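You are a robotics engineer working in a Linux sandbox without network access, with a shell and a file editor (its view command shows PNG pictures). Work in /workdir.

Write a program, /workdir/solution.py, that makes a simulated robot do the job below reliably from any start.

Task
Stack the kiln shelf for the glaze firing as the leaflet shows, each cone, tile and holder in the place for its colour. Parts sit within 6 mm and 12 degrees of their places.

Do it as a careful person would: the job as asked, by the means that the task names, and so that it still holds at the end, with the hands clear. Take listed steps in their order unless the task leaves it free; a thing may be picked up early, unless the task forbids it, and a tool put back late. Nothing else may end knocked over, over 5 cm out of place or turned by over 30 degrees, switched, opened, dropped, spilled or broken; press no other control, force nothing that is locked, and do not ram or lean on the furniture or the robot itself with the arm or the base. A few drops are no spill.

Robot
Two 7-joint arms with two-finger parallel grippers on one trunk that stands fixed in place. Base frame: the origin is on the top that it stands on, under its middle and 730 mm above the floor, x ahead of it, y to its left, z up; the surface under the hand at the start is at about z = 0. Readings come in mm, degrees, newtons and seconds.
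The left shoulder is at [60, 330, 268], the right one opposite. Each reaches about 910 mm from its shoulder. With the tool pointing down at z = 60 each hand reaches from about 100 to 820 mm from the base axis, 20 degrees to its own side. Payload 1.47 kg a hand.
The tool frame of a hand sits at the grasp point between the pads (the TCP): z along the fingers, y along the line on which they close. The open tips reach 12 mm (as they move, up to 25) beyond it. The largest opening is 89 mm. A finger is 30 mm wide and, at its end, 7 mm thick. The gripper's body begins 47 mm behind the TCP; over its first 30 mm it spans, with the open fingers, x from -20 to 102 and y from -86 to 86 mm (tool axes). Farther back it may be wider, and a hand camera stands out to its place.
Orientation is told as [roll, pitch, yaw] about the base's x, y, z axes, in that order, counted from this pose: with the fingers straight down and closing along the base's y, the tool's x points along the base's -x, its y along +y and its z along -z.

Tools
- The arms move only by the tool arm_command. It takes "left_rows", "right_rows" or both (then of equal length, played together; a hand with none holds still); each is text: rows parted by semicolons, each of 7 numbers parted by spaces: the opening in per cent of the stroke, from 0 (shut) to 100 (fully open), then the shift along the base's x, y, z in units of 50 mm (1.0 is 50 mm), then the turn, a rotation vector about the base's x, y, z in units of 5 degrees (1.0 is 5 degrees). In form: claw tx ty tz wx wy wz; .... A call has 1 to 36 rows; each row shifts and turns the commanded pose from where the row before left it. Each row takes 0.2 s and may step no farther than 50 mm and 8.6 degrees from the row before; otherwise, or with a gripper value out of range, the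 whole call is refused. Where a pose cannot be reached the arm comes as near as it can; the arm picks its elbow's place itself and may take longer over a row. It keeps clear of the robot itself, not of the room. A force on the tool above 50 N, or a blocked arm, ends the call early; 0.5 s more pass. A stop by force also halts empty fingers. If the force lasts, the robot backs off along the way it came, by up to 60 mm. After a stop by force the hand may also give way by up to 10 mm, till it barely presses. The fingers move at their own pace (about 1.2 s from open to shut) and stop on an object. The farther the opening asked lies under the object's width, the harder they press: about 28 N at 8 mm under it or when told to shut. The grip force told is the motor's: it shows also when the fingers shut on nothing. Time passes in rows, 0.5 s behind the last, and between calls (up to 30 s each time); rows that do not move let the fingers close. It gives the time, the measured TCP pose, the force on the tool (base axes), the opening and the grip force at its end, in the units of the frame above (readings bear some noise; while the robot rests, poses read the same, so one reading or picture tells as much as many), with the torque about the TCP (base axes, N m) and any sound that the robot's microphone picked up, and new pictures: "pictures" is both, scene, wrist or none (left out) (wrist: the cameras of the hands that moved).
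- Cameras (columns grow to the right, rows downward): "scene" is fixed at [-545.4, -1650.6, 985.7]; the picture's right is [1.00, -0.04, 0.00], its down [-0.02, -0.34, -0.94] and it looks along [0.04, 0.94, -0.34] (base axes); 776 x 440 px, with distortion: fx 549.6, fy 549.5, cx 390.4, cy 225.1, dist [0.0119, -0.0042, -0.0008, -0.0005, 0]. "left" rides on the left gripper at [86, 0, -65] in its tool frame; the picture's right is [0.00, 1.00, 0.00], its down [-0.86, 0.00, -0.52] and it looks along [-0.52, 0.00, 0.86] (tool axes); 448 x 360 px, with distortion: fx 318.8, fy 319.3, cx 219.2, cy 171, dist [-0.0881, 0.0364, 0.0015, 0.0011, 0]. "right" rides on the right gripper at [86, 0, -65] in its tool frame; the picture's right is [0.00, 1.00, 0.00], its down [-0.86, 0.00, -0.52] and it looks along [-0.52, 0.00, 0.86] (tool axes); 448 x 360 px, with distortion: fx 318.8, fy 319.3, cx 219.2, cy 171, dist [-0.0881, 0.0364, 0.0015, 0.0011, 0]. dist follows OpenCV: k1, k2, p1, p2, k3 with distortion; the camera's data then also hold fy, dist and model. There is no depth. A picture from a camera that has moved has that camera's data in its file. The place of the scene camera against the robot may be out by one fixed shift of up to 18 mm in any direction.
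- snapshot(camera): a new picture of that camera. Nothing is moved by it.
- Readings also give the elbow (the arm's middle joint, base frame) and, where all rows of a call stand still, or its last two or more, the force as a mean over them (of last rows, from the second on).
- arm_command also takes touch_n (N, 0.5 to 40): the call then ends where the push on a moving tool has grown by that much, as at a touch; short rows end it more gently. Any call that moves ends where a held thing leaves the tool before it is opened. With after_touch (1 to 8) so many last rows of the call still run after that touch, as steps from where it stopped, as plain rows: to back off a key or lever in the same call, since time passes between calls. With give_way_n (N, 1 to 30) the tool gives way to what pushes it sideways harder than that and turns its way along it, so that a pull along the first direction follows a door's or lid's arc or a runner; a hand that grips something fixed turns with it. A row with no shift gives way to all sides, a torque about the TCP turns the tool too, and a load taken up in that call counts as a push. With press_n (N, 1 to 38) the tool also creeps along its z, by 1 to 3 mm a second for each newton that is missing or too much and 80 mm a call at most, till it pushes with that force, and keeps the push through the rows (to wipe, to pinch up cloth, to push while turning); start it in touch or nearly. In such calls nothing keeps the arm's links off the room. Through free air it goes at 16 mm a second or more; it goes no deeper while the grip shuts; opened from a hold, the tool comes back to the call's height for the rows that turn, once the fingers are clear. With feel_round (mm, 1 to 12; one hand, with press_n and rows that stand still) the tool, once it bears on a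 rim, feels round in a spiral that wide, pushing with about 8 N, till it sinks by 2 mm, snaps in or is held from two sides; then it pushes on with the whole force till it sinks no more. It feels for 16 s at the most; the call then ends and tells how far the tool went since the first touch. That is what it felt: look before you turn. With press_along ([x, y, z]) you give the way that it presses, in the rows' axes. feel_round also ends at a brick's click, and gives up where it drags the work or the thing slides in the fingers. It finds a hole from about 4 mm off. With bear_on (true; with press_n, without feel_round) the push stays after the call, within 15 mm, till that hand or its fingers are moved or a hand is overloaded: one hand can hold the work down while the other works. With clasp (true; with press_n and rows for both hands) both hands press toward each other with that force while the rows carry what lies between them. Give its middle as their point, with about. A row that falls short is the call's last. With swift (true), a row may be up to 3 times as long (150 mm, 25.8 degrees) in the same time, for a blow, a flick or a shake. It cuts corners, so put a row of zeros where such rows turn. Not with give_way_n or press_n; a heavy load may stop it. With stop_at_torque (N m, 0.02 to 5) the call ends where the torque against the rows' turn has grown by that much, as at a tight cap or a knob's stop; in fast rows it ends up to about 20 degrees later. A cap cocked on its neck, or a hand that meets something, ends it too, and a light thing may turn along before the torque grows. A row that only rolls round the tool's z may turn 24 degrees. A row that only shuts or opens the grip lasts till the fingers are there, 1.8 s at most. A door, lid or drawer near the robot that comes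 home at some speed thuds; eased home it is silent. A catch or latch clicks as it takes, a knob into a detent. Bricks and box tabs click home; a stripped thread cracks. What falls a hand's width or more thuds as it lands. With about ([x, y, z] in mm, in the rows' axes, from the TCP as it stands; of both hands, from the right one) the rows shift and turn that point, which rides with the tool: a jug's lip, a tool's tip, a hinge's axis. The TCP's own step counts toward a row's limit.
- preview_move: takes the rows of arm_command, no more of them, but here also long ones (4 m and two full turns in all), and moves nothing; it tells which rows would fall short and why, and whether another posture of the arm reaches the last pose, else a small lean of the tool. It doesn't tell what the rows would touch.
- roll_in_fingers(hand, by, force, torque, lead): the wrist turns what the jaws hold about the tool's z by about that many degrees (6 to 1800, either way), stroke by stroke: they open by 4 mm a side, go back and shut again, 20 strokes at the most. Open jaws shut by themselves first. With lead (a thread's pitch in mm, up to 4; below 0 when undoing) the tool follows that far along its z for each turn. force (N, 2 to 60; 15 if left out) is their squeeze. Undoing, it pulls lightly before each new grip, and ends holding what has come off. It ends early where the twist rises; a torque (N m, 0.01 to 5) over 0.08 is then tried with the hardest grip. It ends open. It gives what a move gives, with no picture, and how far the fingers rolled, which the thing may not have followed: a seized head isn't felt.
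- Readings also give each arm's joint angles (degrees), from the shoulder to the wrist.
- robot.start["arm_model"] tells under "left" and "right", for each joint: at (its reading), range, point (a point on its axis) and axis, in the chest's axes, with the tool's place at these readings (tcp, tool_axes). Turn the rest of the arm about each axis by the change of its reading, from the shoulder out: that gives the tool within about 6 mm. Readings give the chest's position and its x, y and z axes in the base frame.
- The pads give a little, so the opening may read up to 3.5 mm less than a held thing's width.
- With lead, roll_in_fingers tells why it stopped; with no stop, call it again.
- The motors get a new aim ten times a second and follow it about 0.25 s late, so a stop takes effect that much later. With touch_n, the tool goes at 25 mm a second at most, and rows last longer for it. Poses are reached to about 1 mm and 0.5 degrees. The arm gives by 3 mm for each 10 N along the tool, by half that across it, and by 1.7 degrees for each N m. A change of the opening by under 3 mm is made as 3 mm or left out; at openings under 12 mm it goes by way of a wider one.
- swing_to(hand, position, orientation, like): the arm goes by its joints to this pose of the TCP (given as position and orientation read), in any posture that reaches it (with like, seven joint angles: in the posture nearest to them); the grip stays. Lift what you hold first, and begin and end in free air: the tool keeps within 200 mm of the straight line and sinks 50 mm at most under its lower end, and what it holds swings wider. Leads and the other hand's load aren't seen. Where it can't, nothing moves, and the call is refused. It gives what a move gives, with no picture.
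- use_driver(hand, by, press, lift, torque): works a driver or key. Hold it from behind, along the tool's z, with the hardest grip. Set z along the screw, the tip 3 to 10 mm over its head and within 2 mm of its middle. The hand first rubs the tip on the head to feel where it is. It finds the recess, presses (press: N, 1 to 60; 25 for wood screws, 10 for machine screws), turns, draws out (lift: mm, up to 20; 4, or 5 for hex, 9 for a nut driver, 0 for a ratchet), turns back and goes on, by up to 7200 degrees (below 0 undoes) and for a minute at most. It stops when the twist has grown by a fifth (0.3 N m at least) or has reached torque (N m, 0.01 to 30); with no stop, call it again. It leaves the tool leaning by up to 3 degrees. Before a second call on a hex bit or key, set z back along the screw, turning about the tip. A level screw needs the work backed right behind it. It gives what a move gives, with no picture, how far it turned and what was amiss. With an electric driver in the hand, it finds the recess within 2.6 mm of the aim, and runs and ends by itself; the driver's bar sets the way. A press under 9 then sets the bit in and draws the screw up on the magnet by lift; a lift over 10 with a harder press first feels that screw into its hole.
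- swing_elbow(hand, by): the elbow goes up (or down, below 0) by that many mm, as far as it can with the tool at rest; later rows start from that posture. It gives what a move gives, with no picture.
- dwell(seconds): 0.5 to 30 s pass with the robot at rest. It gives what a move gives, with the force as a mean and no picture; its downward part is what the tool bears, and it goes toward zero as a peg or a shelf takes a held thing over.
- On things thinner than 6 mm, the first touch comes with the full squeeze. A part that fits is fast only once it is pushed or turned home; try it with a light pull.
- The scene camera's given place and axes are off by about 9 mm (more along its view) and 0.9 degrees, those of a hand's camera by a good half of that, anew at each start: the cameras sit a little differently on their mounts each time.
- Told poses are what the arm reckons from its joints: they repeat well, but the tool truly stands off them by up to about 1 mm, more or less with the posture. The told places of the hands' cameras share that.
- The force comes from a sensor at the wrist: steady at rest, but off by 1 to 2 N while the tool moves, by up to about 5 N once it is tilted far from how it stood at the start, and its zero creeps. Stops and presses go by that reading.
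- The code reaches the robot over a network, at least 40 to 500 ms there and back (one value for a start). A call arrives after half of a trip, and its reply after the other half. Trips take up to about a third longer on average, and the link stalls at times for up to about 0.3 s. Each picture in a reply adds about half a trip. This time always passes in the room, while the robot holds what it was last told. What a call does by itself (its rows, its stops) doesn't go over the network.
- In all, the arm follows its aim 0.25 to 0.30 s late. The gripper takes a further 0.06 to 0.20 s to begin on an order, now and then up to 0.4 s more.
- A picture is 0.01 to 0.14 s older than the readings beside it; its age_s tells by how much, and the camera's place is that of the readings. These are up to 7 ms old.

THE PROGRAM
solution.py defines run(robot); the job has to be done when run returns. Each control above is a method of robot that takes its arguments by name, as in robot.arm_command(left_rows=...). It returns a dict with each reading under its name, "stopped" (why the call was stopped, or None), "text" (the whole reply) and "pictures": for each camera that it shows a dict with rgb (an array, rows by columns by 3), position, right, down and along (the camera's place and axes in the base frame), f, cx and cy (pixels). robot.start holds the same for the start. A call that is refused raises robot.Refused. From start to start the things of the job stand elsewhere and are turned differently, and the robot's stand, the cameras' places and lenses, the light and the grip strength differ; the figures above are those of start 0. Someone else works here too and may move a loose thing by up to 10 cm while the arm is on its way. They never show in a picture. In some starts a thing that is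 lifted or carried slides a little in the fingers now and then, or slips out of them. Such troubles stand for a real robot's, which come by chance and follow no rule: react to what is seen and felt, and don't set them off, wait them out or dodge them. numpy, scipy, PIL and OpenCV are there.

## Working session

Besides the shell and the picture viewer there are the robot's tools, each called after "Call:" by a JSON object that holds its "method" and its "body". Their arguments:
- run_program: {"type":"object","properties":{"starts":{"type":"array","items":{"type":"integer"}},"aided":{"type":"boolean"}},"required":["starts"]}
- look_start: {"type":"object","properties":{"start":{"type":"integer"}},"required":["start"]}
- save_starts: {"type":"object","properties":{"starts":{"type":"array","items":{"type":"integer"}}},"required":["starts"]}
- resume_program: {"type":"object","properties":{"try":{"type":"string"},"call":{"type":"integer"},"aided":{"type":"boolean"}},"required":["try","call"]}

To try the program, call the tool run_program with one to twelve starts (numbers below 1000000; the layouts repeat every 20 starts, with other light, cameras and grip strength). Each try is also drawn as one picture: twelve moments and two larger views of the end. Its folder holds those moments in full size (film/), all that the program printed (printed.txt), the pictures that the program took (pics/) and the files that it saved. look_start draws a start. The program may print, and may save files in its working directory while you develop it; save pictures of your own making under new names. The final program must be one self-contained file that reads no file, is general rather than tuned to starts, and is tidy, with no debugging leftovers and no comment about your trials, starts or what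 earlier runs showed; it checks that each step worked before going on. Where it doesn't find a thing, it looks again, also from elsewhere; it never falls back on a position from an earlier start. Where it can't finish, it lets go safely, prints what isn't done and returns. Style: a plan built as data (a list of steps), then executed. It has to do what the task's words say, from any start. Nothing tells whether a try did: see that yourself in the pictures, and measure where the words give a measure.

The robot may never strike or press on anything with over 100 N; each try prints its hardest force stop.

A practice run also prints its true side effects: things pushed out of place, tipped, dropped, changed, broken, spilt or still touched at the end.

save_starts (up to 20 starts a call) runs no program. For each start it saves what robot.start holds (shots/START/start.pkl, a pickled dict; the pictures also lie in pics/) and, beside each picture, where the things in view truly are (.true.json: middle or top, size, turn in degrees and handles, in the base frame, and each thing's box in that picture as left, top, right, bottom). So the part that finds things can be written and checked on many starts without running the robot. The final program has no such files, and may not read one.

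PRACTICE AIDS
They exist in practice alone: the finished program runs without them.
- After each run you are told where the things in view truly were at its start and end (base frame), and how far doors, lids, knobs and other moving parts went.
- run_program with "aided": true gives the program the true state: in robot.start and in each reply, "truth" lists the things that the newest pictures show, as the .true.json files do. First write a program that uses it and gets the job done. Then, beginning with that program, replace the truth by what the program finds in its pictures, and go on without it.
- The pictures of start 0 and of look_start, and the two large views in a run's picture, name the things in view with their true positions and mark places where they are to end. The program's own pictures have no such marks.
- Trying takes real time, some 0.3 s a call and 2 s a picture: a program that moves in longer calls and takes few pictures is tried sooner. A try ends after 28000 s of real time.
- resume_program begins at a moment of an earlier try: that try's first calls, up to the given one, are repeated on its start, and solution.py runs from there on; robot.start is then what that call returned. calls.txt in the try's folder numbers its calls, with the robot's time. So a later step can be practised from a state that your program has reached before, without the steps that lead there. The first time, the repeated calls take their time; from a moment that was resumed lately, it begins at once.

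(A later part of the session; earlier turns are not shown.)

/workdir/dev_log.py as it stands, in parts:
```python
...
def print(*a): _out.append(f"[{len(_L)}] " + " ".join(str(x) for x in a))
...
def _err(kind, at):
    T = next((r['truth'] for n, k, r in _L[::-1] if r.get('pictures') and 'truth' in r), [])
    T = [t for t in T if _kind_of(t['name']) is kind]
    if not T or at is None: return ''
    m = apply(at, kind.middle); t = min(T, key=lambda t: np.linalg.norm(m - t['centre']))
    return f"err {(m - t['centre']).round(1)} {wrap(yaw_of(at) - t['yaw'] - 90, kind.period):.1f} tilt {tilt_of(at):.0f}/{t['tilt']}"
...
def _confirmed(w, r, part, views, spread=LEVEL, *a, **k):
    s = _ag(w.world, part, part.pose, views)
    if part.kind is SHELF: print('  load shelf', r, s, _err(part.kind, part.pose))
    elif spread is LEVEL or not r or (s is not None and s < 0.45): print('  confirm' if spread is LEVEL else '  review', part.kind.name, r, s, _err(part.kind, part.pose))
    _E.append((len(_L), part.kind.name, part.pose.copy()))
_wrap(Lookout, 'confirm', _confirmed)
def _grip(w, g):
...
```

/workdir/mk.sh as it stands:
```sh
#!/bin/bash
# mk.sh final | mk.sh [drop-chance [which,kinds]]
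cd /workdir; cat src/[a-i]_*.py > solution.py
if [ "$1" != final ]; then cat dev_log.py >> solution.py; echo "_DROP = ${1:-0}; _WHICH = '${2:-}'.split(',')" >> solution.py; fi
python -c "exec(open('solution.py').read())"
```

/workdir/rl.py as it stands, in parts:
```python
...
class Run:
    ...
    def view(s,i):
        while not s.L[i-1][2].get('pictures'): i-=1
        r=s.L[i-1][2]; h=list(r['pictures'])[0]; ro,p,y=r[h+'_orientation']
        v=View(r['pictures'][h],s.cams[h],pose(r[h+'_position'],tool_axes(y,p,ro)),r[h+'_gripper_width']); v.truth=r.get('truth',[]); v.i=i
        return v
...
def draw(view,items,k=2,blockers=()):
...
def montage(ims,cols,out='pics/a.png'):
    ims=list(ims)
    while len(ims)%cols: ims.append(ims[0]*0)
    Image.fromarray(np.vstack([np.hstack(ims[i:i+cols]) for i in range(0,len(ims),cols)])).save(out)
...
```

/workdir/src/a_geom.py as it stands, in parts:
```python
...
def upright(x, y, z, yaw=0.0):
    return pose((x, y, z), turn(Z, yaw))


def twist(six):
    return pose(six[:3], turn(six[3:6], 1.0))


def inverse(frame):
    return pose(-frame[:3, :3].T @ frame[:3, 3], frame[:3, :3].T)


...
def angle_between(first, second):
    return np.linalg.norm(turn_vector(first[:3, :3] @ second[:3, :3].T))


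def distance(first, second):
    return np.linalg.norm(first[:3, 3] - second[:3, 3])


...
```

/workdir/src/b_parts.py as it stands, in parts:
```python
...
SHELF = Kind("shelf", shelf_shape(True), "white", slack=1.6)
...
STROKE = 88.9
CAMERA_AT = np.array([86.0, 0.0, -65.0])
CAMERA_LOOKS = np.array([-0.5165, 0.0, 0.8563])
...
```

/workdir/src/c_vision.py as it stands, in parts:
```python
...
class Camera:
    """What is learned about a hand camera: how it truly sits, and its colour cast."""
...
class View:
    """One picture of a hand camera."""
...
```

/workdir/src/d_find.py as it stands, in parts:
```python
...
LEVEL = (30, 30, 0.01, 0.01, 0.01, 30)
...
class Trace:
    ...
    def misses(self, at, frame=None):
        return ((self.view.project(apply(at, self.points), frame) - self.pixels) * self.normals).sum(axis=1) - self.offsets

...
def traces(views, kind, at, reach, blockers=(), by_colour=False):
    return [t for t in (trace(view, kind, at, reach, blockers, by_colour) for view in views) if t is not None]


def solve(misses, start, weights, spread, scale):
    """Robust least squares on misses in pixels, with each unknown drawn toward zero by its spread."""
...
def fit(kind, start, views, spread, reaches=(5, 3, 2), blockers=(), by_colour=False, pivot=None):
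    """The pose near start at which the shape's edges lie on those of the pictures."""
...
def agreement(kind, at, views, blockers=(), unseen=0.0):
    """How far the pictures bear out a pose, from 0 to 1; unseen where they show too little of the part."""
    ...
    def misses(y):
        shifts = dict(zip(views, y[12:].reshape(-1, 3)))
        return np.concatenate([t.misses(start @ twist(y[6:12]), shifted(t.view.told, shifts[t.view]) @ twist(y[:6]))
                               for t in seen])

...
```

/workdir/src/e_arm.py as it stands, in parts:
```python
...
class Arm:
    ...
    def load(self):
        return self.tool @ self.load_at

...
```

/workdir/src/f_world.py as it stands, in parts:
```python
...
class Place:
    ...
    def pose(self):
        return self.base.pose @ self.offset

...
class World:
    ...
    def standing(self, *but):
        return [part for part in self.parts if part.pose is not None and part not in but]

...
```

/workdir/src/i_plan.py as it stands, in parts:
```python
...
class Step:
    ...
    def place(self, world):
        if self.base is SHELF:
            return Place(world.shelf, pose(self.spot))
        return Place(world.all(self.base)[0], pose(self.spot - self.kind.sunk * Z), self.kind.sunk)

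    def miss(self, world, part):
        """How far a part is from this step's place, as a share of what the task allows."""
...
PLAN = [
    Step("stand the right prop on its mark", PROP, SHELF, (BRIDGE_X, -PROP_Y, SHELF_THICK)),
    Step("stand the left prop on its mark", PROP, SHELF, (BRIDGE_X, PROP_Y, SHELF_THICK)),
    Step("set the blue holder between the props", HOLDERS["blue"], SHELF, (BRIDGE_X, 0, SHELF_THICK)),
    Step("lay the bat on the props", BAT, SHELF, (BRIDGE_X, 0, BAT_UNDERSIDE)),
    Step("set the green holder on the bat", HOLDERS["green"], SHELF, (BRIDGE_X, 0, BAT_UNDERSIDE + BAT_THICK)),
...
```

View /workdir/pics/a.png

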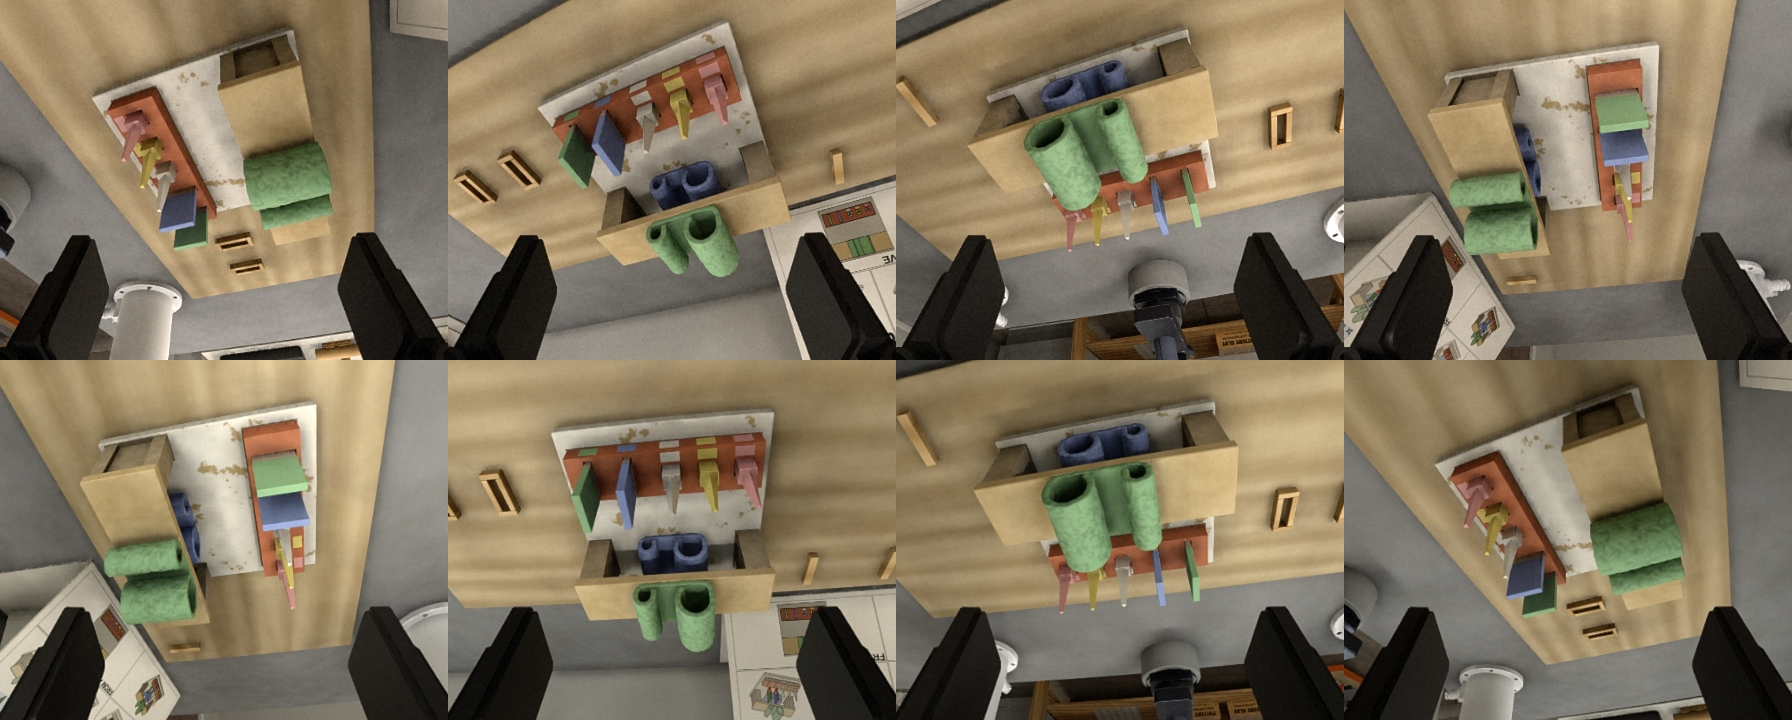

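View /workdir/runs/028_start2005/film.png

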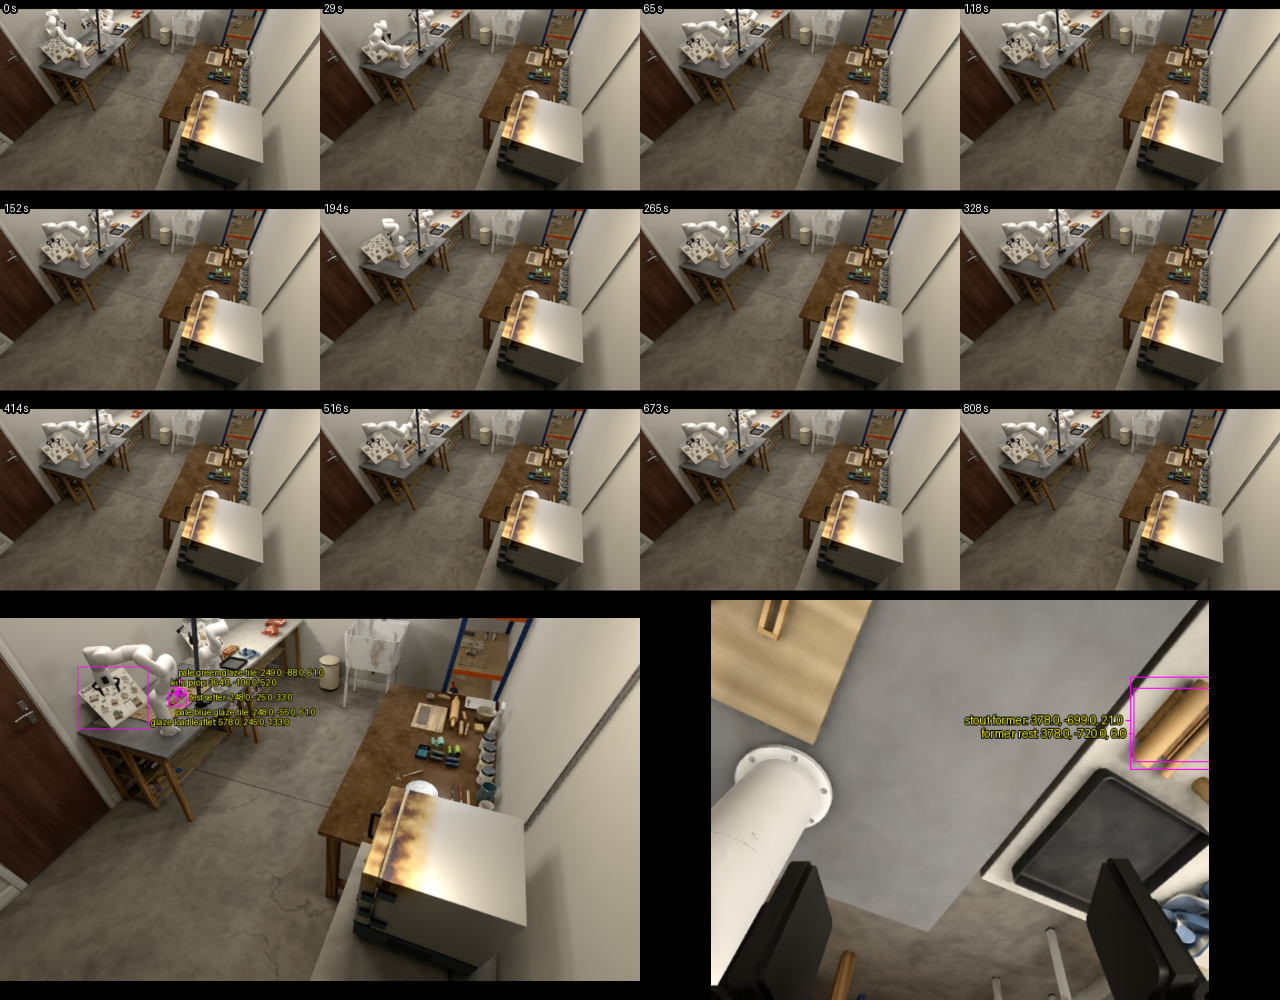

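Call:
{"method": "run_program", "body": {"starts": [2010,2011,2012,2013,2014,2015,2016,2017,2018,2019]}}

```text
start 2010: the program ran to its end; ended at 685 s after 258 calls; force stops 0; side effects: none; picture: runs/029_start2010/film.png
truly, at the start (base frame, mm): kiln prop middle [361.0, 232.0, 40.0], turned 149.0 degrees; kiln prop middle [382.0, 306.0, 40.0], turned 133.0 degrees; narrow kiln bat middle [463.0, 240.0, 27.0], turned -90.0 degrees; white witness cone middle [238.0, -120.0, 45.0], turned -90.0 degrees; pale blue glaze tile middle [318.0, -215.0, 42.0], turned -90.0 degrees; unfired blue phone holder middle [415.0, -139.0, 32.0], turned 89.0 degrees; pale green glaze tile middle [318.0, -145.0, 42.0], turned -90.0 degrees; unfired green phone holder middle [351.0, -286.0, 32.0], turned 88.0 degrees; glaze load leaflet middle [630.0, 279.0, 133.0], turned -90.0 degrees; marked kiln shelf middle [353.0, 25.0, 18.0], turned -90.0 degrees; kiln load ware board middle [353.0, 25.0, 11.0], turned -90.0 degrees
truly, at the end (base frame, mm): kiln prop middle [413.0, -55.0, 52.0], turned 90.0 degrees; kiln prop middle [413.0, 104.0, 52.0], turned -90.0 degrees; narrow kiln bat middle [413.0, 24.0, 84.0], turned 90.0 degrees; test setter middle [297.0, 26.0, 33.0], turned -90.0 degrees; pink witness cone middle [297.0, 93.0, 66.0], turned -90.0 degrees; yellow witness cone middle [297.0, 62.0, 66.0], turned -90.0 degrees; white witness cone middle [297.0, 32.0, 66.0], turned -90.0 degrees; pale blue glaze tile middle [297.0, -3.0, 61.0], turned -90.0 degrees; unfired blue phone holder middle [414.0, 25.0, 44.0], turned -90.0 degrees; pale green glaze tile middle [298.0, -38.0, 61.0], turned -90.0 degrees; unfired green phone holder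 middle [414.0, 26.0, 109.0], turned -90.0 degrees; stout former middle [428.0, -649.0, 21.0], turned -90.0 degrees; former rest middle [428.0, -670.0, 6.0], turned -90.0 degrees; black tray middle [238.0, -725.0, 15.0], turned -90.0 degrees; glaze load leaflet middle [630.0, 279.0, 133.0], turned -90.0 degrees
Trouble: the green holder is not between the fingers
The shelf is stacked.

start 2011: the program ran to its end; ended at 754 s after 240 calls; force stops 0; side effects: none; picture: runs/029_start2011/film.png
truly, at the start (base frame, mm): kiln prop middle [328.0, 261.0, 40.0], turned -96.0 degrees; narrow kiln bat middle [463.0, 190.0, 27.0], turned -90.0 degrees; test setter middle [253.0, 193.0, 21.0], turned -90.0 degrees; pale blue glaze tile middle [318.0, -265.0, 42.0], turned -90.0 degrees; unfired blue phone holder middle [428.0, -186.0, 32.0], turned -90.0 degrees; pale green glaze tile middle [318.0, -195.0, 42.0], turned -90.0 degrees; unfired green phone holder middle [486.0, -283.0, 32.0], turned 100.0 degrees; glaze load leaflet middle [628.0, 245.0, 133.0], turned -90.0 degrees; marked kiln shelf middle [353.0, -25.0, 18.0], turned -90.0 degrees; kiln load ware board middle [353.0, -25.0, 11.0], turned -90.0 degrees
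truly, at the end (base frame, mm): narrow kiln bat middle [413.0, -24.0, 84.0], turned -90.0 degrees; test setter middle [299.0, -24.0, 33.0], turned -89.0 degrees; pink witness cone middle [299.0, 45.0, 66.0], turned -89.0 degrees; yellow witness cone middle [299.0, 14.0, 66.0], turned -89.0 degrees; white witness cone middle [300.0, -18.0, 66.0], turned -88.0 degrees; unfired green phone holder middle [413.0, -25.0, 109.0], turned -90.0 degrees; stout former middle [428.0, -699.0, 21.0], turned -90.0 degrees; former rest middle [428.0, -720.0, 6.0], turned -90.0 degrees
The shelf is stacked.

start 2012: the program ran to its end; ended at 702 s after 268 calls; force stops 0; side effects: none; picture: runs/029_start2012/film.png
truly, at the start (base frame, mm): kiln prop middle [358.0, 368.0, 40.0], turned -52.0 degrees; kiln prop middle [369.0, 265.0, 40.0], turned -54.0 degrees; narrow kiln bat middle [463.0, 290.0, 27.0], turned -90.0 degrees; test setter middle [218.0, 287.0, 21.0], turned 136.0 degrees; pink witness cone middle [238.0, -130.0, 45.0], turned -90.0 degrees; yellow witness cone middle [238.0, -190.0, 45.0], turned -90.0 degrees; white witness cone middle [238.0, -70.0, 45.0], turned -90.0 degrees; pale blue glaze tile middle [318.0, -165.0, 42.0], turned -90.0 degrees; unfired blue phone holder middle [410.0, -137.0, 32.0], turned 20.0 degrees; pale green glaze tile middle [318.0, -95.0, 42.0], turned -90.0 degrees; unfired green phone holder middle [504.0, -231.0, 32.0], turned 179.0 degrees; marked kiln shelf middle [353.0, 75.0, 18.0], turned -90.0 degrees; kiln load ware board middle [353.0, 75.0, 11.0], turned -90.0 degrees; glaze load leaflet middle [628.0, 345.0, 133.0], turned -90.0 degrees; stout former middle [428.0, -599.0, 21.0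], turned -90.0 degrees; former rest middle [428.0, -620.0, 6.0], turned -90.0 degrees
truly, at the end (base frame, mm): kiln prop middle [412.0, 155.0, 52.0], turned -90.0 degrees; kiln prop middle [414.0, -6.0, 52.0], turned -90.0 degrees; narrow kiln bat middle [413.0, 73.0, 84.0], turned 90.0 degrees; test setter middle [297.0, 75.0, 33.0], turned -90.0 degrees; pink witness cone middle [296.0, 143.0, 66.0], turned -89.0 degrees; yellow witness cone middle [296.0, 111.0, 66.0], turned -89.0 degrees; white witness cone middle [297.0, 80.0, 66.0], turned -90.0 degrees; pale blue glaze tile middle [297.0, 45.0, 61.0], turned -90.0 degrees; unfired blue phone holder middle [414.0, 74.0, 44.0], turned -90.0 degrees; pale green glaze tile middle [298.0, 11.0, 61.0], turned -90.0 degrees; unfired green phone holder middle [412.0, 75.0, 109.0], turned -90.0 degrees; stout former middle [428.0, -599.0, 21.0], turned -90.0 degrees; former rest middle [428.0, -620.0, 6.0], turned -90.0 degrees; black tray middle [238.0, -675.0, 15.0], turned -90.0 degrees; glaze load leaflet middle [628.0, 345.0, 133.0], turned -90.0 degrees
Trouble: the setter does not sit in the fingers as it did
The shelf is stacked.

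start 2013: the program ran to its end; ended at 668 s after 245 calls; force stops 0; side effects: none; picture: runs/029_start2013/film.png
truly, at the start (base frame, mm): kiln prop middle [329.0, 269.0, 40.0], turned -132.0 degrees; kiln prop middle [379.0, 349.0, 40.0], turned -91.0 degrees; narrow kiln bat middle [463.0, 340.0, 27.0], turned -90.0 degrees; test setter middle [199.0, 345.0, 21.0], turned -55.0 degrees; pink witness cone middle [238.0, -80.0, 45.0], turned -90.0 degrees; white witness cone middle [238.0, -20.0, 45.0], turned -90.0 degrees; pale blue glaze tile middle [318.0, -115.0, 42.0], turned -90.0 degrees; unfired blue phone holder middle [491.0, -83.0, 32.0], turned -19.0 degrees; pale green glaze tile middle [318.0, -45.0, 42.0], turned -90.0 degrees; unfired green phone holder middle [473.0, -179.0, 32.0], turned 80.0 degrees; marked kiln shelf middle [353.0, 125.0, 18.0], turned -90.0 degrees; kiln load ware board middle [353.0, 125.0, 11.0], turned -90.0 degrees; glaze load leaflet middle [629.0, 393.0, 133.0], turned -90.0 degrees
truly, at the end (base frame, mm): kiln prop middle [413.0, 45.0, 52.0], turned 90.0 degrees; kiln prop middle [414.0, 205.0, 52.0], turned 90.0 degrees; narrow kiln bat middle [413.0, 125.0, 84.0], turned -90.0 degrees; test setter middle [297.0, 126.0, 33.0], turned -92.0 degrees; pink witness cone middle [299.0, 193.0, 66.0], turned -91.0 degrees; yellow witness cone middle [298.0, 163.0, 66.0], turned -91.0 degrees; white witness cone middle [297.0, 132.0, 66.0], turned -92.0 degrees; pale blue glaze tile middle [296.0, 96.0, 61.0], turned -91.0 degrees; unfired blue phone holder middle [414.0, 126.0, 44.0], turned -90.0 degrees; pale green glaze tile middle [295.0, 62.0, 61.0], turned 88.0 degrees; unfired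 green phone holder middle [413.0, 125.0, 109.0], turned -90.0 degrees; stout former middle [428.0, -549.0, 21.0], turned -90.0 degrees; former rest middle [428.0, -570.0, 6.0], turned -90.0 degrees; black tray middle [238.0, -625.0, 15.0], turned -90.0 degrees; glaze load leaflet middle [629.0, 393.0, 133.0], turned -90.0 degrees
The shelf is stacked.

start 2014: the program ran to its end; ended at 1041 s after 424 calls; force stops 0; side effects: none; picture: runs/029_start2014/film.png
truly, at the start (base frame, mm): kiln prop middle [368.0, 188.0, 40.0], turned -80.0 degrees; kiln prop middle [370.0, 322.0, 40.0], turned -62.0 degrees; narrow kiln bat middle [463.0, 240.0, 27.0], turned -90.0 degrees; test setter middle [221.0, 223.0, 21.0], turned -26.0 degrees; pink witness cone middle [238.0, -180.0, 45.0], turned -90.0 degrees; white witness cone middle [238.0, -120.0, 45.0], turned -90.0 degrees; pale blue glaze tile middle [318.0, -215.0, 42.0], turned -90.0 degrees; unfired blue phone holder middle [195.0, -52.0, 32.0], turned 152.0 degrees; pale green glaze tile middle [318.0, -145.0, 42.0], turned -90.0 degrees; unfired green phone holder middle [525.0, -151.0, 30.0], turned 31.0 degrees; marked kiln shelf middle [353.0, 25.0, 18.0], turned -90.0 degrees; glaze load leaflet middle [628.0, 295.0, 133.0], turned -90.0 degrees; kiln load ware board middle [353.0, 25.0, 11.0], turned -90.0 degrees
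truly, at the end (base frame, mm): kiln prop middle [414.0, -54.0, 52.0], turned 90.0 degrees; kiln prop middle [415.0, 107.0, 52.0], turned 90.0 degrees; narrow kiln bat middle [414.0, 26.0, 84.0], turned 90.0 degrees; test setter middle [299.0, 26.0, 33.0], turned -90.0 degrees; pink witness cone middle [298.0, 94.0, 66.0], turned -90.0 degrees; yellow witness cone middle [299.0, 62.0, 66.0], turned -90.0 degrees; white witness cone middle [299.0, 32.0, 66.0], turned -90.0 degrees; pale blue glaze tile middle [299.0, -4.0, 61.0], turned -90.0 degrees; unfired blue phone holder middle [413.0, 25.0, 44.0], turned -90.0 degrees; pale green glaze tile middle [299.0, -38.0, 61.0], turned -90.0 degrees; unfired green phone holder middle [413.0, 26.0, 109.0], turned -90.0 degrees; stout former middle [428.0, -649.0, 21.0], turned -90.0 degrees; former rest middle [428.0, -670.0, 6.0], turned -90.0 degrees; black tray middle [238.0, -725.0, 15.0], turned -90.0 degrees; glaze load leaflet middle [628.0, 295.0, 133.0], turned -90.0 degrees
Trouble: the left arm stopped in row 4 (left hand): the held thing left the tool; the commanded pose is now the measured one
Trouble: the right arm stopped in row 8 (right hand): the held thing left the tool; the commanded pose is now the measured one
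The shelf is stacked.

start 2015: the program ran to its end; ended at 1374 s after 460 calls; force stops 0; side effects: none; picture: runs/029_start2015/film.png
truly, at the start (base frame, mm): kiln prop middle [332.0, 83.0, 40.0], turned -108.0 degrees; narrow kiln bat middle [413.0, 140.0, 27.0], turned -90.0 degrees; test setter middle [144.0, 83.0, 21.0], turned -102.0 degrees; pink witness cone middle [188.0, -280.0, 45.0], turned -90.0 degrees; yellow witness cone middle [188.0, -340.0, 45.0], turned -90.0 degrees; white witness cone middle [188.0, -220.0, 45.0], turned -90.0 degrees; pale blue glaze tile middle [268.0, -315.0, 42.0], turned -90.0 degrees; unfired blue phone holder middle [353.0, -298.0, 32.0], turned 42.0 degrees; pale green glaze tile middle [268.0, -245.0, 42.0], turned -90.0 degrees; unfired green phone holder middle [290.0, -406.0, 30.0], turned -83.0 degrees; glaze load leaflet middle [578.0, 195.0, 133.0], turned -90.0 degrees; marked kiln shelf middle [303.0, -75.0, 18.0], turned -90.0 degrees; kiln load ware board middle [303.0, -75.0, 11.0], turned -90.0 degrees; stout former middle [378.0, -749.0, 21.0], turned -90.0 degrees; former rest middle [378.0, -770.0, 6.0], turned -90.0 degrees
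truly, at the end (base frame, mm): kiln prop middle [364.0, -154.0, 52.0], turned 90.0 degrees; kiln prop middle [364.0, 5.0, 52.0], turned 90.0 degrees; narrow kiln bat middle [363.0, -76.0, 84.0], turned -90.0 degrees; test setter middle [248.0, -75.0, 33.0], turned -91.0 degrees; pink witness cone middle [249.0, -6.0, 66.0], turned -91.0 degrees; yellow witness cone middle [249.0, -37.0, 66.0], turned -91.0 degrees; white witness cone middle [248.0, -69.0, 66.0], turned -91.0 degrees; pale blue glaze tile middle [248.0, -105.0, 61.0], turned -90.0 degrees; unfired blue phone holder middle [363.0, -74.0, 44.0], turned -90.0 degrees; pale green glaze tile middle [248.0, -139.0, 61.0], turned -91.0 degrees; unfired green phone holder middle [363.0, -74.0, 109.0], turned -90.0 degrees; stout former middle [378.0, -749.0, 21.0], turned -90.0 degrees; glaze load leaflet middle [578.0, 195.0, 133.0], turned -90.0 degrees
Trouble: the blue holder is not between the fingers
The shelf is stacked.

start 2016: the program ran to its end; ended at 645 s after 236 calls; force stops 0; side effects: none; picture: runs/029_start2016/film.png
truly, at the start (base frame, mm): kiln prop middle [349.0, 148.0, 40.0], turned -32.0 degrees; kiln prop middle [353.0, 257.0, 40.0], turned 16.0 degrees; narrow kiln bat middle [463.0, 190.0, 27.0], turned -90.0 degrees; test setter middle [253.0, 193.0, 21.0], turned -90.0 degrees; pink witness cone middle [238.0, -230.0, 45.0], turned -90.0 degrees; yellow witness cone middle [238.0, -290.0, 45.0], turned -90.0 degrees; pale blue glaze tile middle [318.0, -265.0, 42.0], turned -90.0 degrees; unfired blue phone holder middle [473.0, -215.0, 32.0], turned -102.0 degrees; pale green glaze tile middle [318.0, -195.0, 42.0], turned -90.0 degrees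; unfired green phone holder middle [491.0, -353.0, 31.0], turned 26.0 degrees; marked kiln shelf middle [353.0, -25.0, 18.0], turned -90.0 degrees; kiln load ware board middle [353.0, -25.0, 11.0], turned -90.0 degrees; glaze load leaflet middle [628.0, 245.0, 133.0], turned -90.0 degrees
truly, at the end (base frame, mm): kiln prop middle [414.0, -105.0, 52.0], turned 90.0 degrees; kiln prop middle [414.0, 55.0, 52.0], turned -90.0 degrees; narrow kiln bat middle [414.0, -23.0, 84.0], turned -90.0 degrees; test setter middle [299.0, -25.0, 33.0], turned -90.0 degrees; pink witness cone middle [300.0, 43.0, 66.0], turned -90.0 degrees; yellow witness cone middle [300.0, 12.0, 66.0], turned -90.0 degrees; white witness cone middle [299.0, -18.0, 66.0], turned -90.0 degrees; unfired blue phone holder middle [413.0, -26.0, 44.0], turned -90.0 degrees; unfired green phone holder middle [414.0, -25.0, 109.0], turned -90.0 degrees; stout former middle [428.0, -699.0, 21.0], turned -90.0 degrees; former rest middle [428.0, -720.0, 6.0], turned -90.0 degrees
The shelf is stacked.

start 2017: the program ran to its end; ended at 713 s after 258 calls; force stops 0; side effects: none; picture: runs/029_start2017/film.png
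truly, at the start (base frame, mm): kiln prop middle [358.0, 170.0, 40.0], turned -90.0 degrees; kiln prop middle [357.0, 307.0, 40.0], turned 31.0 degrees; narrow kiln bat middle [463.0, 240.0, 27.0], turned -90.0 degrees; test setter middle [253.0, 243.0, 21.0], turned -90.0 degrees; pink witness cone middle [238.0, -180.0, 45.0], turned -90.0 degrees; yellow witness cone middle [238.0, -240.0, 45.0], turned -90.0 degrees; white witness cone middle [238.0, -120.0, 45.0], turned -90.0 degrees; pale blue glaze tile middle [318.0, -215.0, 42.0], turned -90.0 degrees; unfired blue phone holder middle [383.0, -130.0, 32.0], turned 83.0 degrees; pale green glaze tile middle [318.0, -145.0, 42.0], turned -90.0 degrees; unfired green phone holder middle [468.0, -294.0, 32.0], turned -33.0 degrees; marked kiln shelf middle [353.0, 25.0, 18.0], turned -90.0 degrees; kiln load ware board middle [353.0, 25.0, 11.0], turned -90.0 degrees; glaze load leaflet middle [629.0, 289.0, 133.0], turned -90.0 degrees
truly, at the end (base frame, mm): kiln prop middle [413.0, -55.0, 52.0], turned 90.0 degrees; kiln prop middle [413.0, 105.0, 52.0], turned -90.0 degrees; narrow kiln bat middle [414.0, 26.0, 84.0], turned 90.0 degrees; test setter middle [298.0, 25.0, 33.0], turned -90.0 degrees; pink witness cone middle [298.0, 94.0, 66.0], turned -90.0 degrees; yellow witness cone middle [298.0, 62.0, 66.0], turned -90.0 degrees; white witness cone middle [299.0, 32.0, 66.0], turned -90.0 degrees; pale blue glaze tile middle [298.0, -5.0, 61.0], turned -90.0 degrees; unfired blue phone holder middle [413.0, 25.0, 44.0], turned -91.0 degrees; pale green glaze tile middle [298.0, -38.0, 61.0], turned -90.0 degrees; unfired green phone holder middle [412.0, 25.0, 109.0], turned -90.0 degrees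; stout former middle [428.0, -649.0, 21.0], turned -90.0 degrees; former rest middle [428.0, -670.0, 6.0], turned -90.0 degrees; black tray middle [238.0, -725.0, 15.0], turned -90.0 degrees; glaze load leaflet middle [629.0, 289.0, 133.0], turned -90.0 degrees
The shelf is stacked.

start 2018: the program ran to its end; ended at 696 s after 252 calls; force stops 0; side effects: none; picture: runs/029_start2018/film.png
truly, at the start (base frame, mm): kiln prop middle [374.0, 204.0, 40.0], turned -73.0 degrees; kiln prop middle [370.0, 311.0, 40.0], turned -93.0 degrees; narrow kiln bat middle [463.0, 240.0, 27.0], turned -90.0 degrees; test setter middle [200.0, 161.0, 21.0], turned -92.0 degrees; pale blue glaze tile middle [318.0, -215.0, 42.0], turned -90.0 degrees; unfired blue phone holder middle [418.0, -194.0, 32.0], turned 92.0 degrees; pale green glaze tile middle [318.0, -145.0, 42.0], turned -90.0 degrees; unfired green phone holder middle [407.0, -311.0, 28.0], turned 88.0 degrees; marked kiln shelf middle [353.0, 25.0, 18.0], turned -90.0 degrees; kiln load ware board middle [353.0, 25.0, 11.0], turned -90.0 degrees; glaze load leaflet middle [628.0, 295.0, 133.0], turned -90.0 degrees
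truly, at the end (base frame, mm): kiln prop middle [413.0, -55.0, 52.0], turned -90.0 degrees; kiln prop middle [413.0, 107.0, 52.0], turned -90.0 degrees; narrow kiln bat middle [413.0, 26.0, 84.0], turned 90.0 degrees; test setter middle [299.0, 26.0, 33.0], turned -90.0 degrees; pink witness cone middle [299.0, 94.0, 66.0], turned -90.0 degrees; yellow witness cone middle [299.0, 63.0, 66.0], turned -90.0 degrees; white witness cone middle [299.0, 32.0, 66.0], turned -90.0 degrees; pale blue glaze tile middle [299.0, -4.0, 61.0], turned -90.0 degrees; unfired blue phone holder middle [414.0, 25.0, 44.0], turned -90.0 degrees; pale green glaze tile middle [300.0, -38.0, 61.0], turned -90.0 degrees; unfired green phone holder middle [413.0, 26.0, 109.0], turned -90.0 degrees; stout former middle [428.0, -649.0, 21.0], turned -90.0 degrees; former rest middle [428.0, -670.0, 6.0], turned -90.0 degrees; black tray middle [238.0, -725.0, 15.0], turned -90.0 degrees; glaze load leaflet middle [628.0, 295.0, 133.0], turned -90.0 degrees
The shelf is stacked.

start 2019: the program ran to its end; ended at 821 s after 280 calls; force stops 0; side effects: none; picture: runs/029_start2019/film.png
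truly, at the start (base frame, mm): kiln prop middle [308.0, 170.0, 40.0], turned -90.0 degrees; kiln prop middle [325.0, 301.0, 40.0], turned -56.0 degrees; narrow kiln bat middle [413.0, 240.0, 27.0], turned -90.0 degrees; test setter middle [161.0, 208.0, 21.0], turned 27.0 degrees; pink witness cone middle [188.0, -180.0, 45.0], turned -90.0 degrees; yellow witness cone middle [188.0, -240.0, 45.0], turned -90.0 degrees; white witness cone middle [188.0, -120.0, 45.0], turned -90.0 degrees; pale blue glaze tile middle [268.0, -215.0, 42.0], turned -90.0 degrees; unfired blue phone holder middle [388.0, -192.0, 32.0], turned 81.0 degrees; pale green glaze tile middle [268.0, -145.0, 42.0], turned -90.0 degrees; unfired green phone holder middle [287.0, -279.0, 32.0], turned 16.0 degrees; stout former middle [378.0, -649.0, 21.0], turned -90.0 degrees; former rest middle [378.0, -670.0, 6.0], turned -90.0 degrees; black tray middle [188.0, -725.0, 15.0], turned -90.0 degrees; marked kiln shelf middle [303.0, 25.0, 18.0], turned -90.0 degrees; kiln load ware board middle [303.0, 25.0, 11.0], turned -90.0 degrees
truly, at the end (base frame, mm): kiln prop middle [362.0, -55.0, 52.0], turned 90.0 degrees; kiln prop middle [363.0, 105.0, 52.0], turned -90.0 degrees; narrow kiln bat middle [363.0, 24.0, 84.0], turned 90.0 degrees; test setter middle [248.0, 25.0, 33.0], turned -90.0 degrees; pink witness cone middle [249.0, 93.0, 66.0], turned -89.0 degrees; yellow witness cone middle [248.0, 63.0, 66.0], turned -90.0 degrees; white witness cone middle [249.0, 32.0, 66.0], turned -90.0 degrees; pale blue glaze tile middle [249.0, -4.0, 61.0], turned -90.0 degrees; unfired blue phone holder middle [363.0, 26.0, 44.0], turned -90.0 degrees; pale green glaze tile middle [249.0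, -38.0, 61.0], turned -90.0 degrees; unfired green phone holder middle [364.0, 27.0, 109.0], turned -89.0 degrees; stout former middle [378.0, -649.0, 21.0], turned -90.0 degrees; glaze load leaflet middle [578.0, 295.0, 133.0], turned -90.0 degrees; former rest middle [378.0, -670.0, 6.0], turned -90.0 degrees; black tray middle [188.0, -725.0, 15.0], turned -90.0 degrees
Trouble: the left arm stopped in row 3 (left hand): the held thing left the tool; the commanded pose is now the measured one
Trouble: the left arm fell short
The shelf is stacked.
```

```bash
cd /workdir && cat > t_end.py <<'E'
from rl import *
import json
ims=[]
for run,shelf in (('028_start2005',(303,-25)),('028_start2007',(353,25)),('029_start2011',(353,-25)),('029_start2016',(353,-25))):
    fs=sorted(glob.glob(f'runs/{run}/pics/*.png'))[-4:]; cam=Camera(); views=[]
    for f in fs:
        p=json.load(open(f[:-4]+'.json')); p['rgb']=np.asarray(Image.open(f).convert('RGB')); p['f']=p.get('f',p.get('fx'))
        fr=pose(p['position'],np.column_stack([p['right'],p['down'],p['along']]))
        mount=pose(CAMERA_AT,np.column_stack([Y,np.cross(CAMERA_LOOKS,Y),CAMERA_LOOKS]))
        v=View(p,cam,fr@inverse(mount),STROKE); v.i=run[-4:]; views.append(v)
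    w=World(upright(*shelf,12),[])
    free=list(w.parts)
    for st in sorted(PLAN,key=lambda s:s.base is not SHELF):
        part=next(p for p in free if p.kind is st.kind); free.remove(part); part.pose=st.place(w).pose
    # align the camera mount on the whole stack, with the shelf at its true place
    x=np.zeros(6); things=[w.shelf]+w.parts
    for reach in (9,7,5,3,2):
        seen=[(t,th.pose) for th in things for t in traces(views,th.kind.shaded,th.pose,reach,w.standing(th))]
        x=solve(lambda y:np.concatenate([t.misses(at,t.view.told@twist(y)) for t,at in seen]),x,np.concatenate([t.found for t,_ in seen]),[6,6,8,.6,.6,.6],reach*.7); cam.mount=twist(x)
    out=[]
    for p in w.parts:
        at=fit(p.kind.shaded,p.pose,views,LEVEL,(6,4,2,2),w.standing(p))
        out.append(f"{p.kind.name} {distance(at,p.pose):.1f}mm {angle_between(at,p.pose):.0f}deg ({agreement(p.kind.shaded,at,views,w.standing(p)):.2f})")
    print(run,'; '.join(out))
    if run>'029': ims+=[draw(v,[],0.9) for v in views]
montage(ims,4)
E
python t_end.py
```

```text
028_start2005 blue holder 0.6mm 0deg (0.81); green holder 1.3mm 0deg (0.83); setter 0.5mm 0deg (0.78); bat 1.6mm 0deg (0.81); prop 0.9mm 0deg (0.76); prop 0.7mm 0deg (0.72); blue tile 0.3mm 0deg (0.86); green tile 0.6mm 1deg (0.82); pink cone 0.9mm 1deg (0.82); yellow cone 0.9mm 1deg (0.82); white cone 0.8mm 1deg (0.78)
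028_start2007 blue holder 1.9mm 0deg (0.81); green holder 1.4mm 1deg (0.83); setter 0.4mm 0deg (0.80); bat 1.1mm 0deg (0.82); prop 1.4mm 1deg (0.80); prop 0.4mm 0deg (0.73); blue tile 0.5mm 0deg (0.90); green tile 0.9mm 0deg (0.86); pink cone 0.2mm 1deg (0.82); yellow cone 0.3mm 1deg (0.83); white cone 0.4mm 1deg (0.79)
029_start2011 blue holder 1.5mm 0deg (0.81); green holder 0.9mm 1deg (0.83); setter 2.1mm 2deg (0.82); bat 1.5mm 1deg (0.78); prop 2.4mm 1deg (0.83); prop 1.2mm 1deg (0.64); blue tile 3.5mm 1deg (0.86); green tile 4.8mm 1deg (0.82); pink cone 1.0mm 1deg (0.85); yellow cone 1.0mm 2deg (0.82); white cone 2.5mm 1deg (0.81)
029_start2016 blue holder 1.0mm 0deg (0.77); green holder 2.0mm 1deg (0.79); setter 1.9mm 0deg (0.71); bat 4.0mm 1deg (0.62); prop 2.4mm 0deg (0.76); prop 1.7mm 1deg (0.70); blue tile 2.7mm 1deg (0.85); green tile 2.9mm 1deg (0.79); pink cone 1.7mm 2deg (0.78); yellow cone 2.0mm 1deg (0.78); white cone 1.3mm 1deg (0.76)
```

View /workdir/pics/a.png

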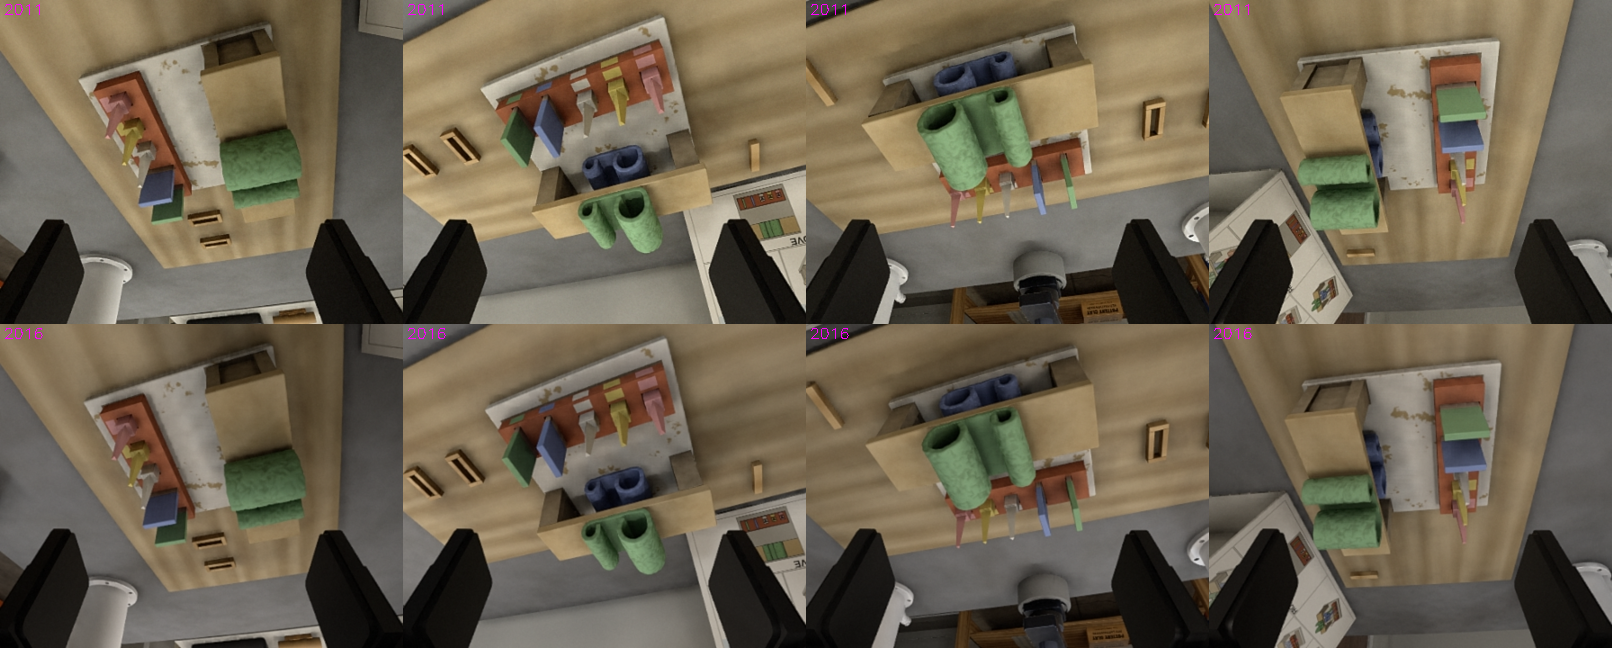

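```bash
cd /workdir && cat > mo.py <<'E'
import glob,sys,numpy as np,cv2
from PIL import Image
run,a,b,k,sc,cols=sys.argv[1],*map(int,sys.argv[2:5]),float(sys.argv[5]),int(sys.argv[6])
fs=[f for f in sorted(glob.glob(f'runs/{run}/pics/*.png')) if 'scene' not in f and a<=int(f.split('/')[-1][:3])<=b][::k]
ims=[]
for f in fs:
    im=cv2.resize(np.asarray(Image.open(f).convert('RGB')),None,fx=sc,fy=sc,interpolation=cv2.INTER_AREA)
    cv2.putText(im,f.split('/')[-1][:5],(2,11),0,0.4,(255,0,255),1); ims.append(im)
while len(ims)%cols: ims.append(ims[0]*0)
Image.fromarray(np.vstack([np.hstack(ims[i:i+cols]) for i in range(0,len(ims),cols)])).save('pics/a.png'); print(len(fs))
E
python mo.py 029_start2015 30 600 4 0.36 10
```

```text
57
```

View /workdir/pics/a.png

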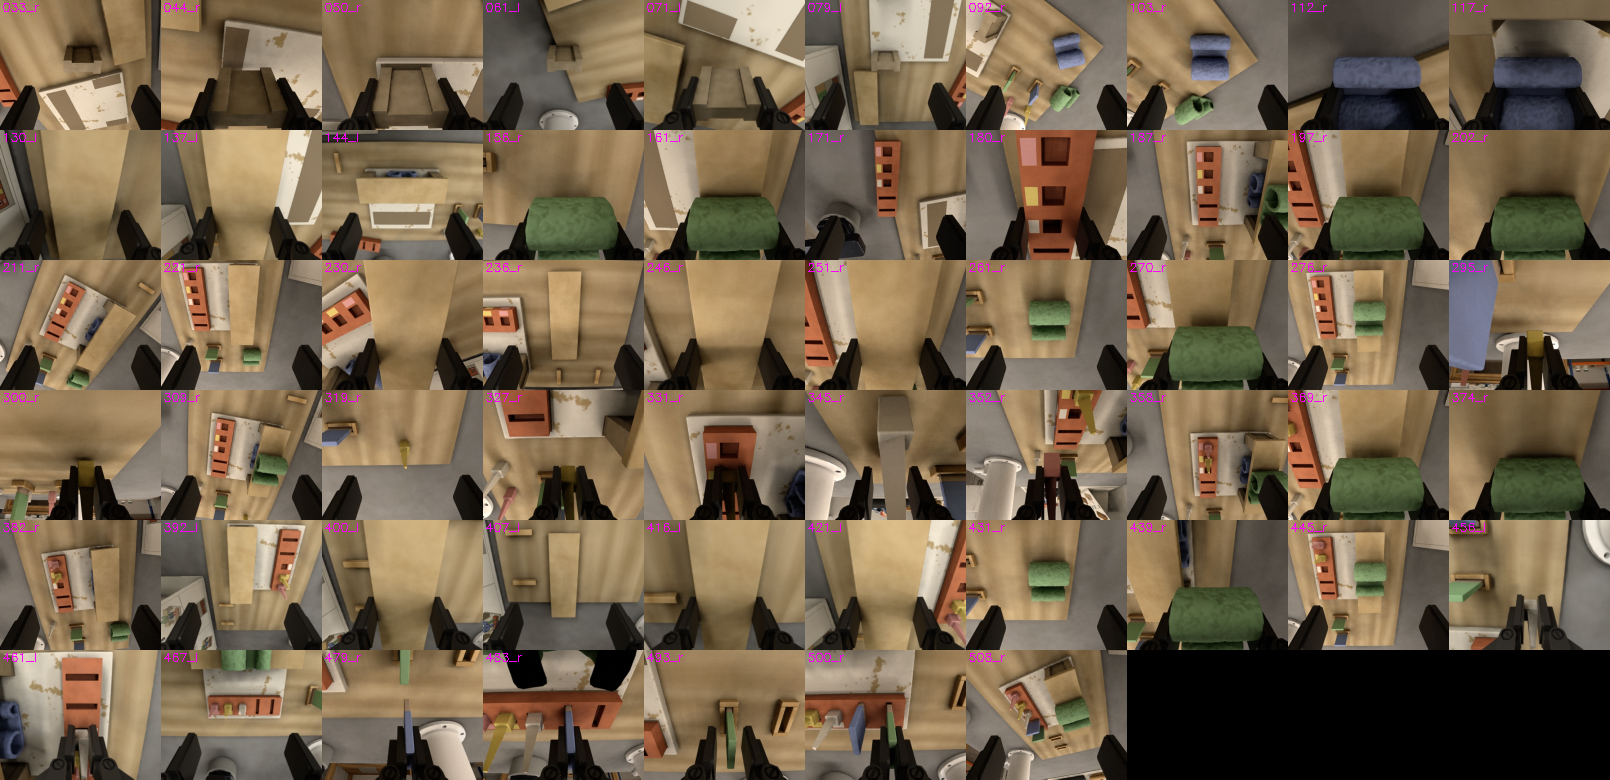

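```bash
cd /workdir && cat >> dev_log.py <<'E'
_open = open_steps
_was = {}
def open_steps(world):
    steps = _open(world)
    for s in PLAN:
        if world and _was.get(s) and s in steps:
            p = min(world.parts, key=lambda p: s.miss(world, p))
            print('REOPENED', s.words, round(s.miss(world, p), 2), None if p.pose is None else (p.pose - s.place(world).pose)[:3, 3].round(1), _err(p.kind, p.pose))
        _was[s] = s not in steps
    return steps
E
sed -i "s/elif spread is LEVEL or not r or (s is not None and s < 0.45): print/elif spread is LEVEL or not r or (s is not None and s < 0.45) or distance(part.pose, _before[0]) > 1.2: print/; s/^_wrap(Lookout, 'confirm', _confirmed)/_before = [None]\n_wrap(Lookout, 'confirm', _confirmed, lambda w, part, *a, **k: _before.__setitem__(0, part.pose))/" dev_log.py; ./mk.sh
```

```text
(no output)
```

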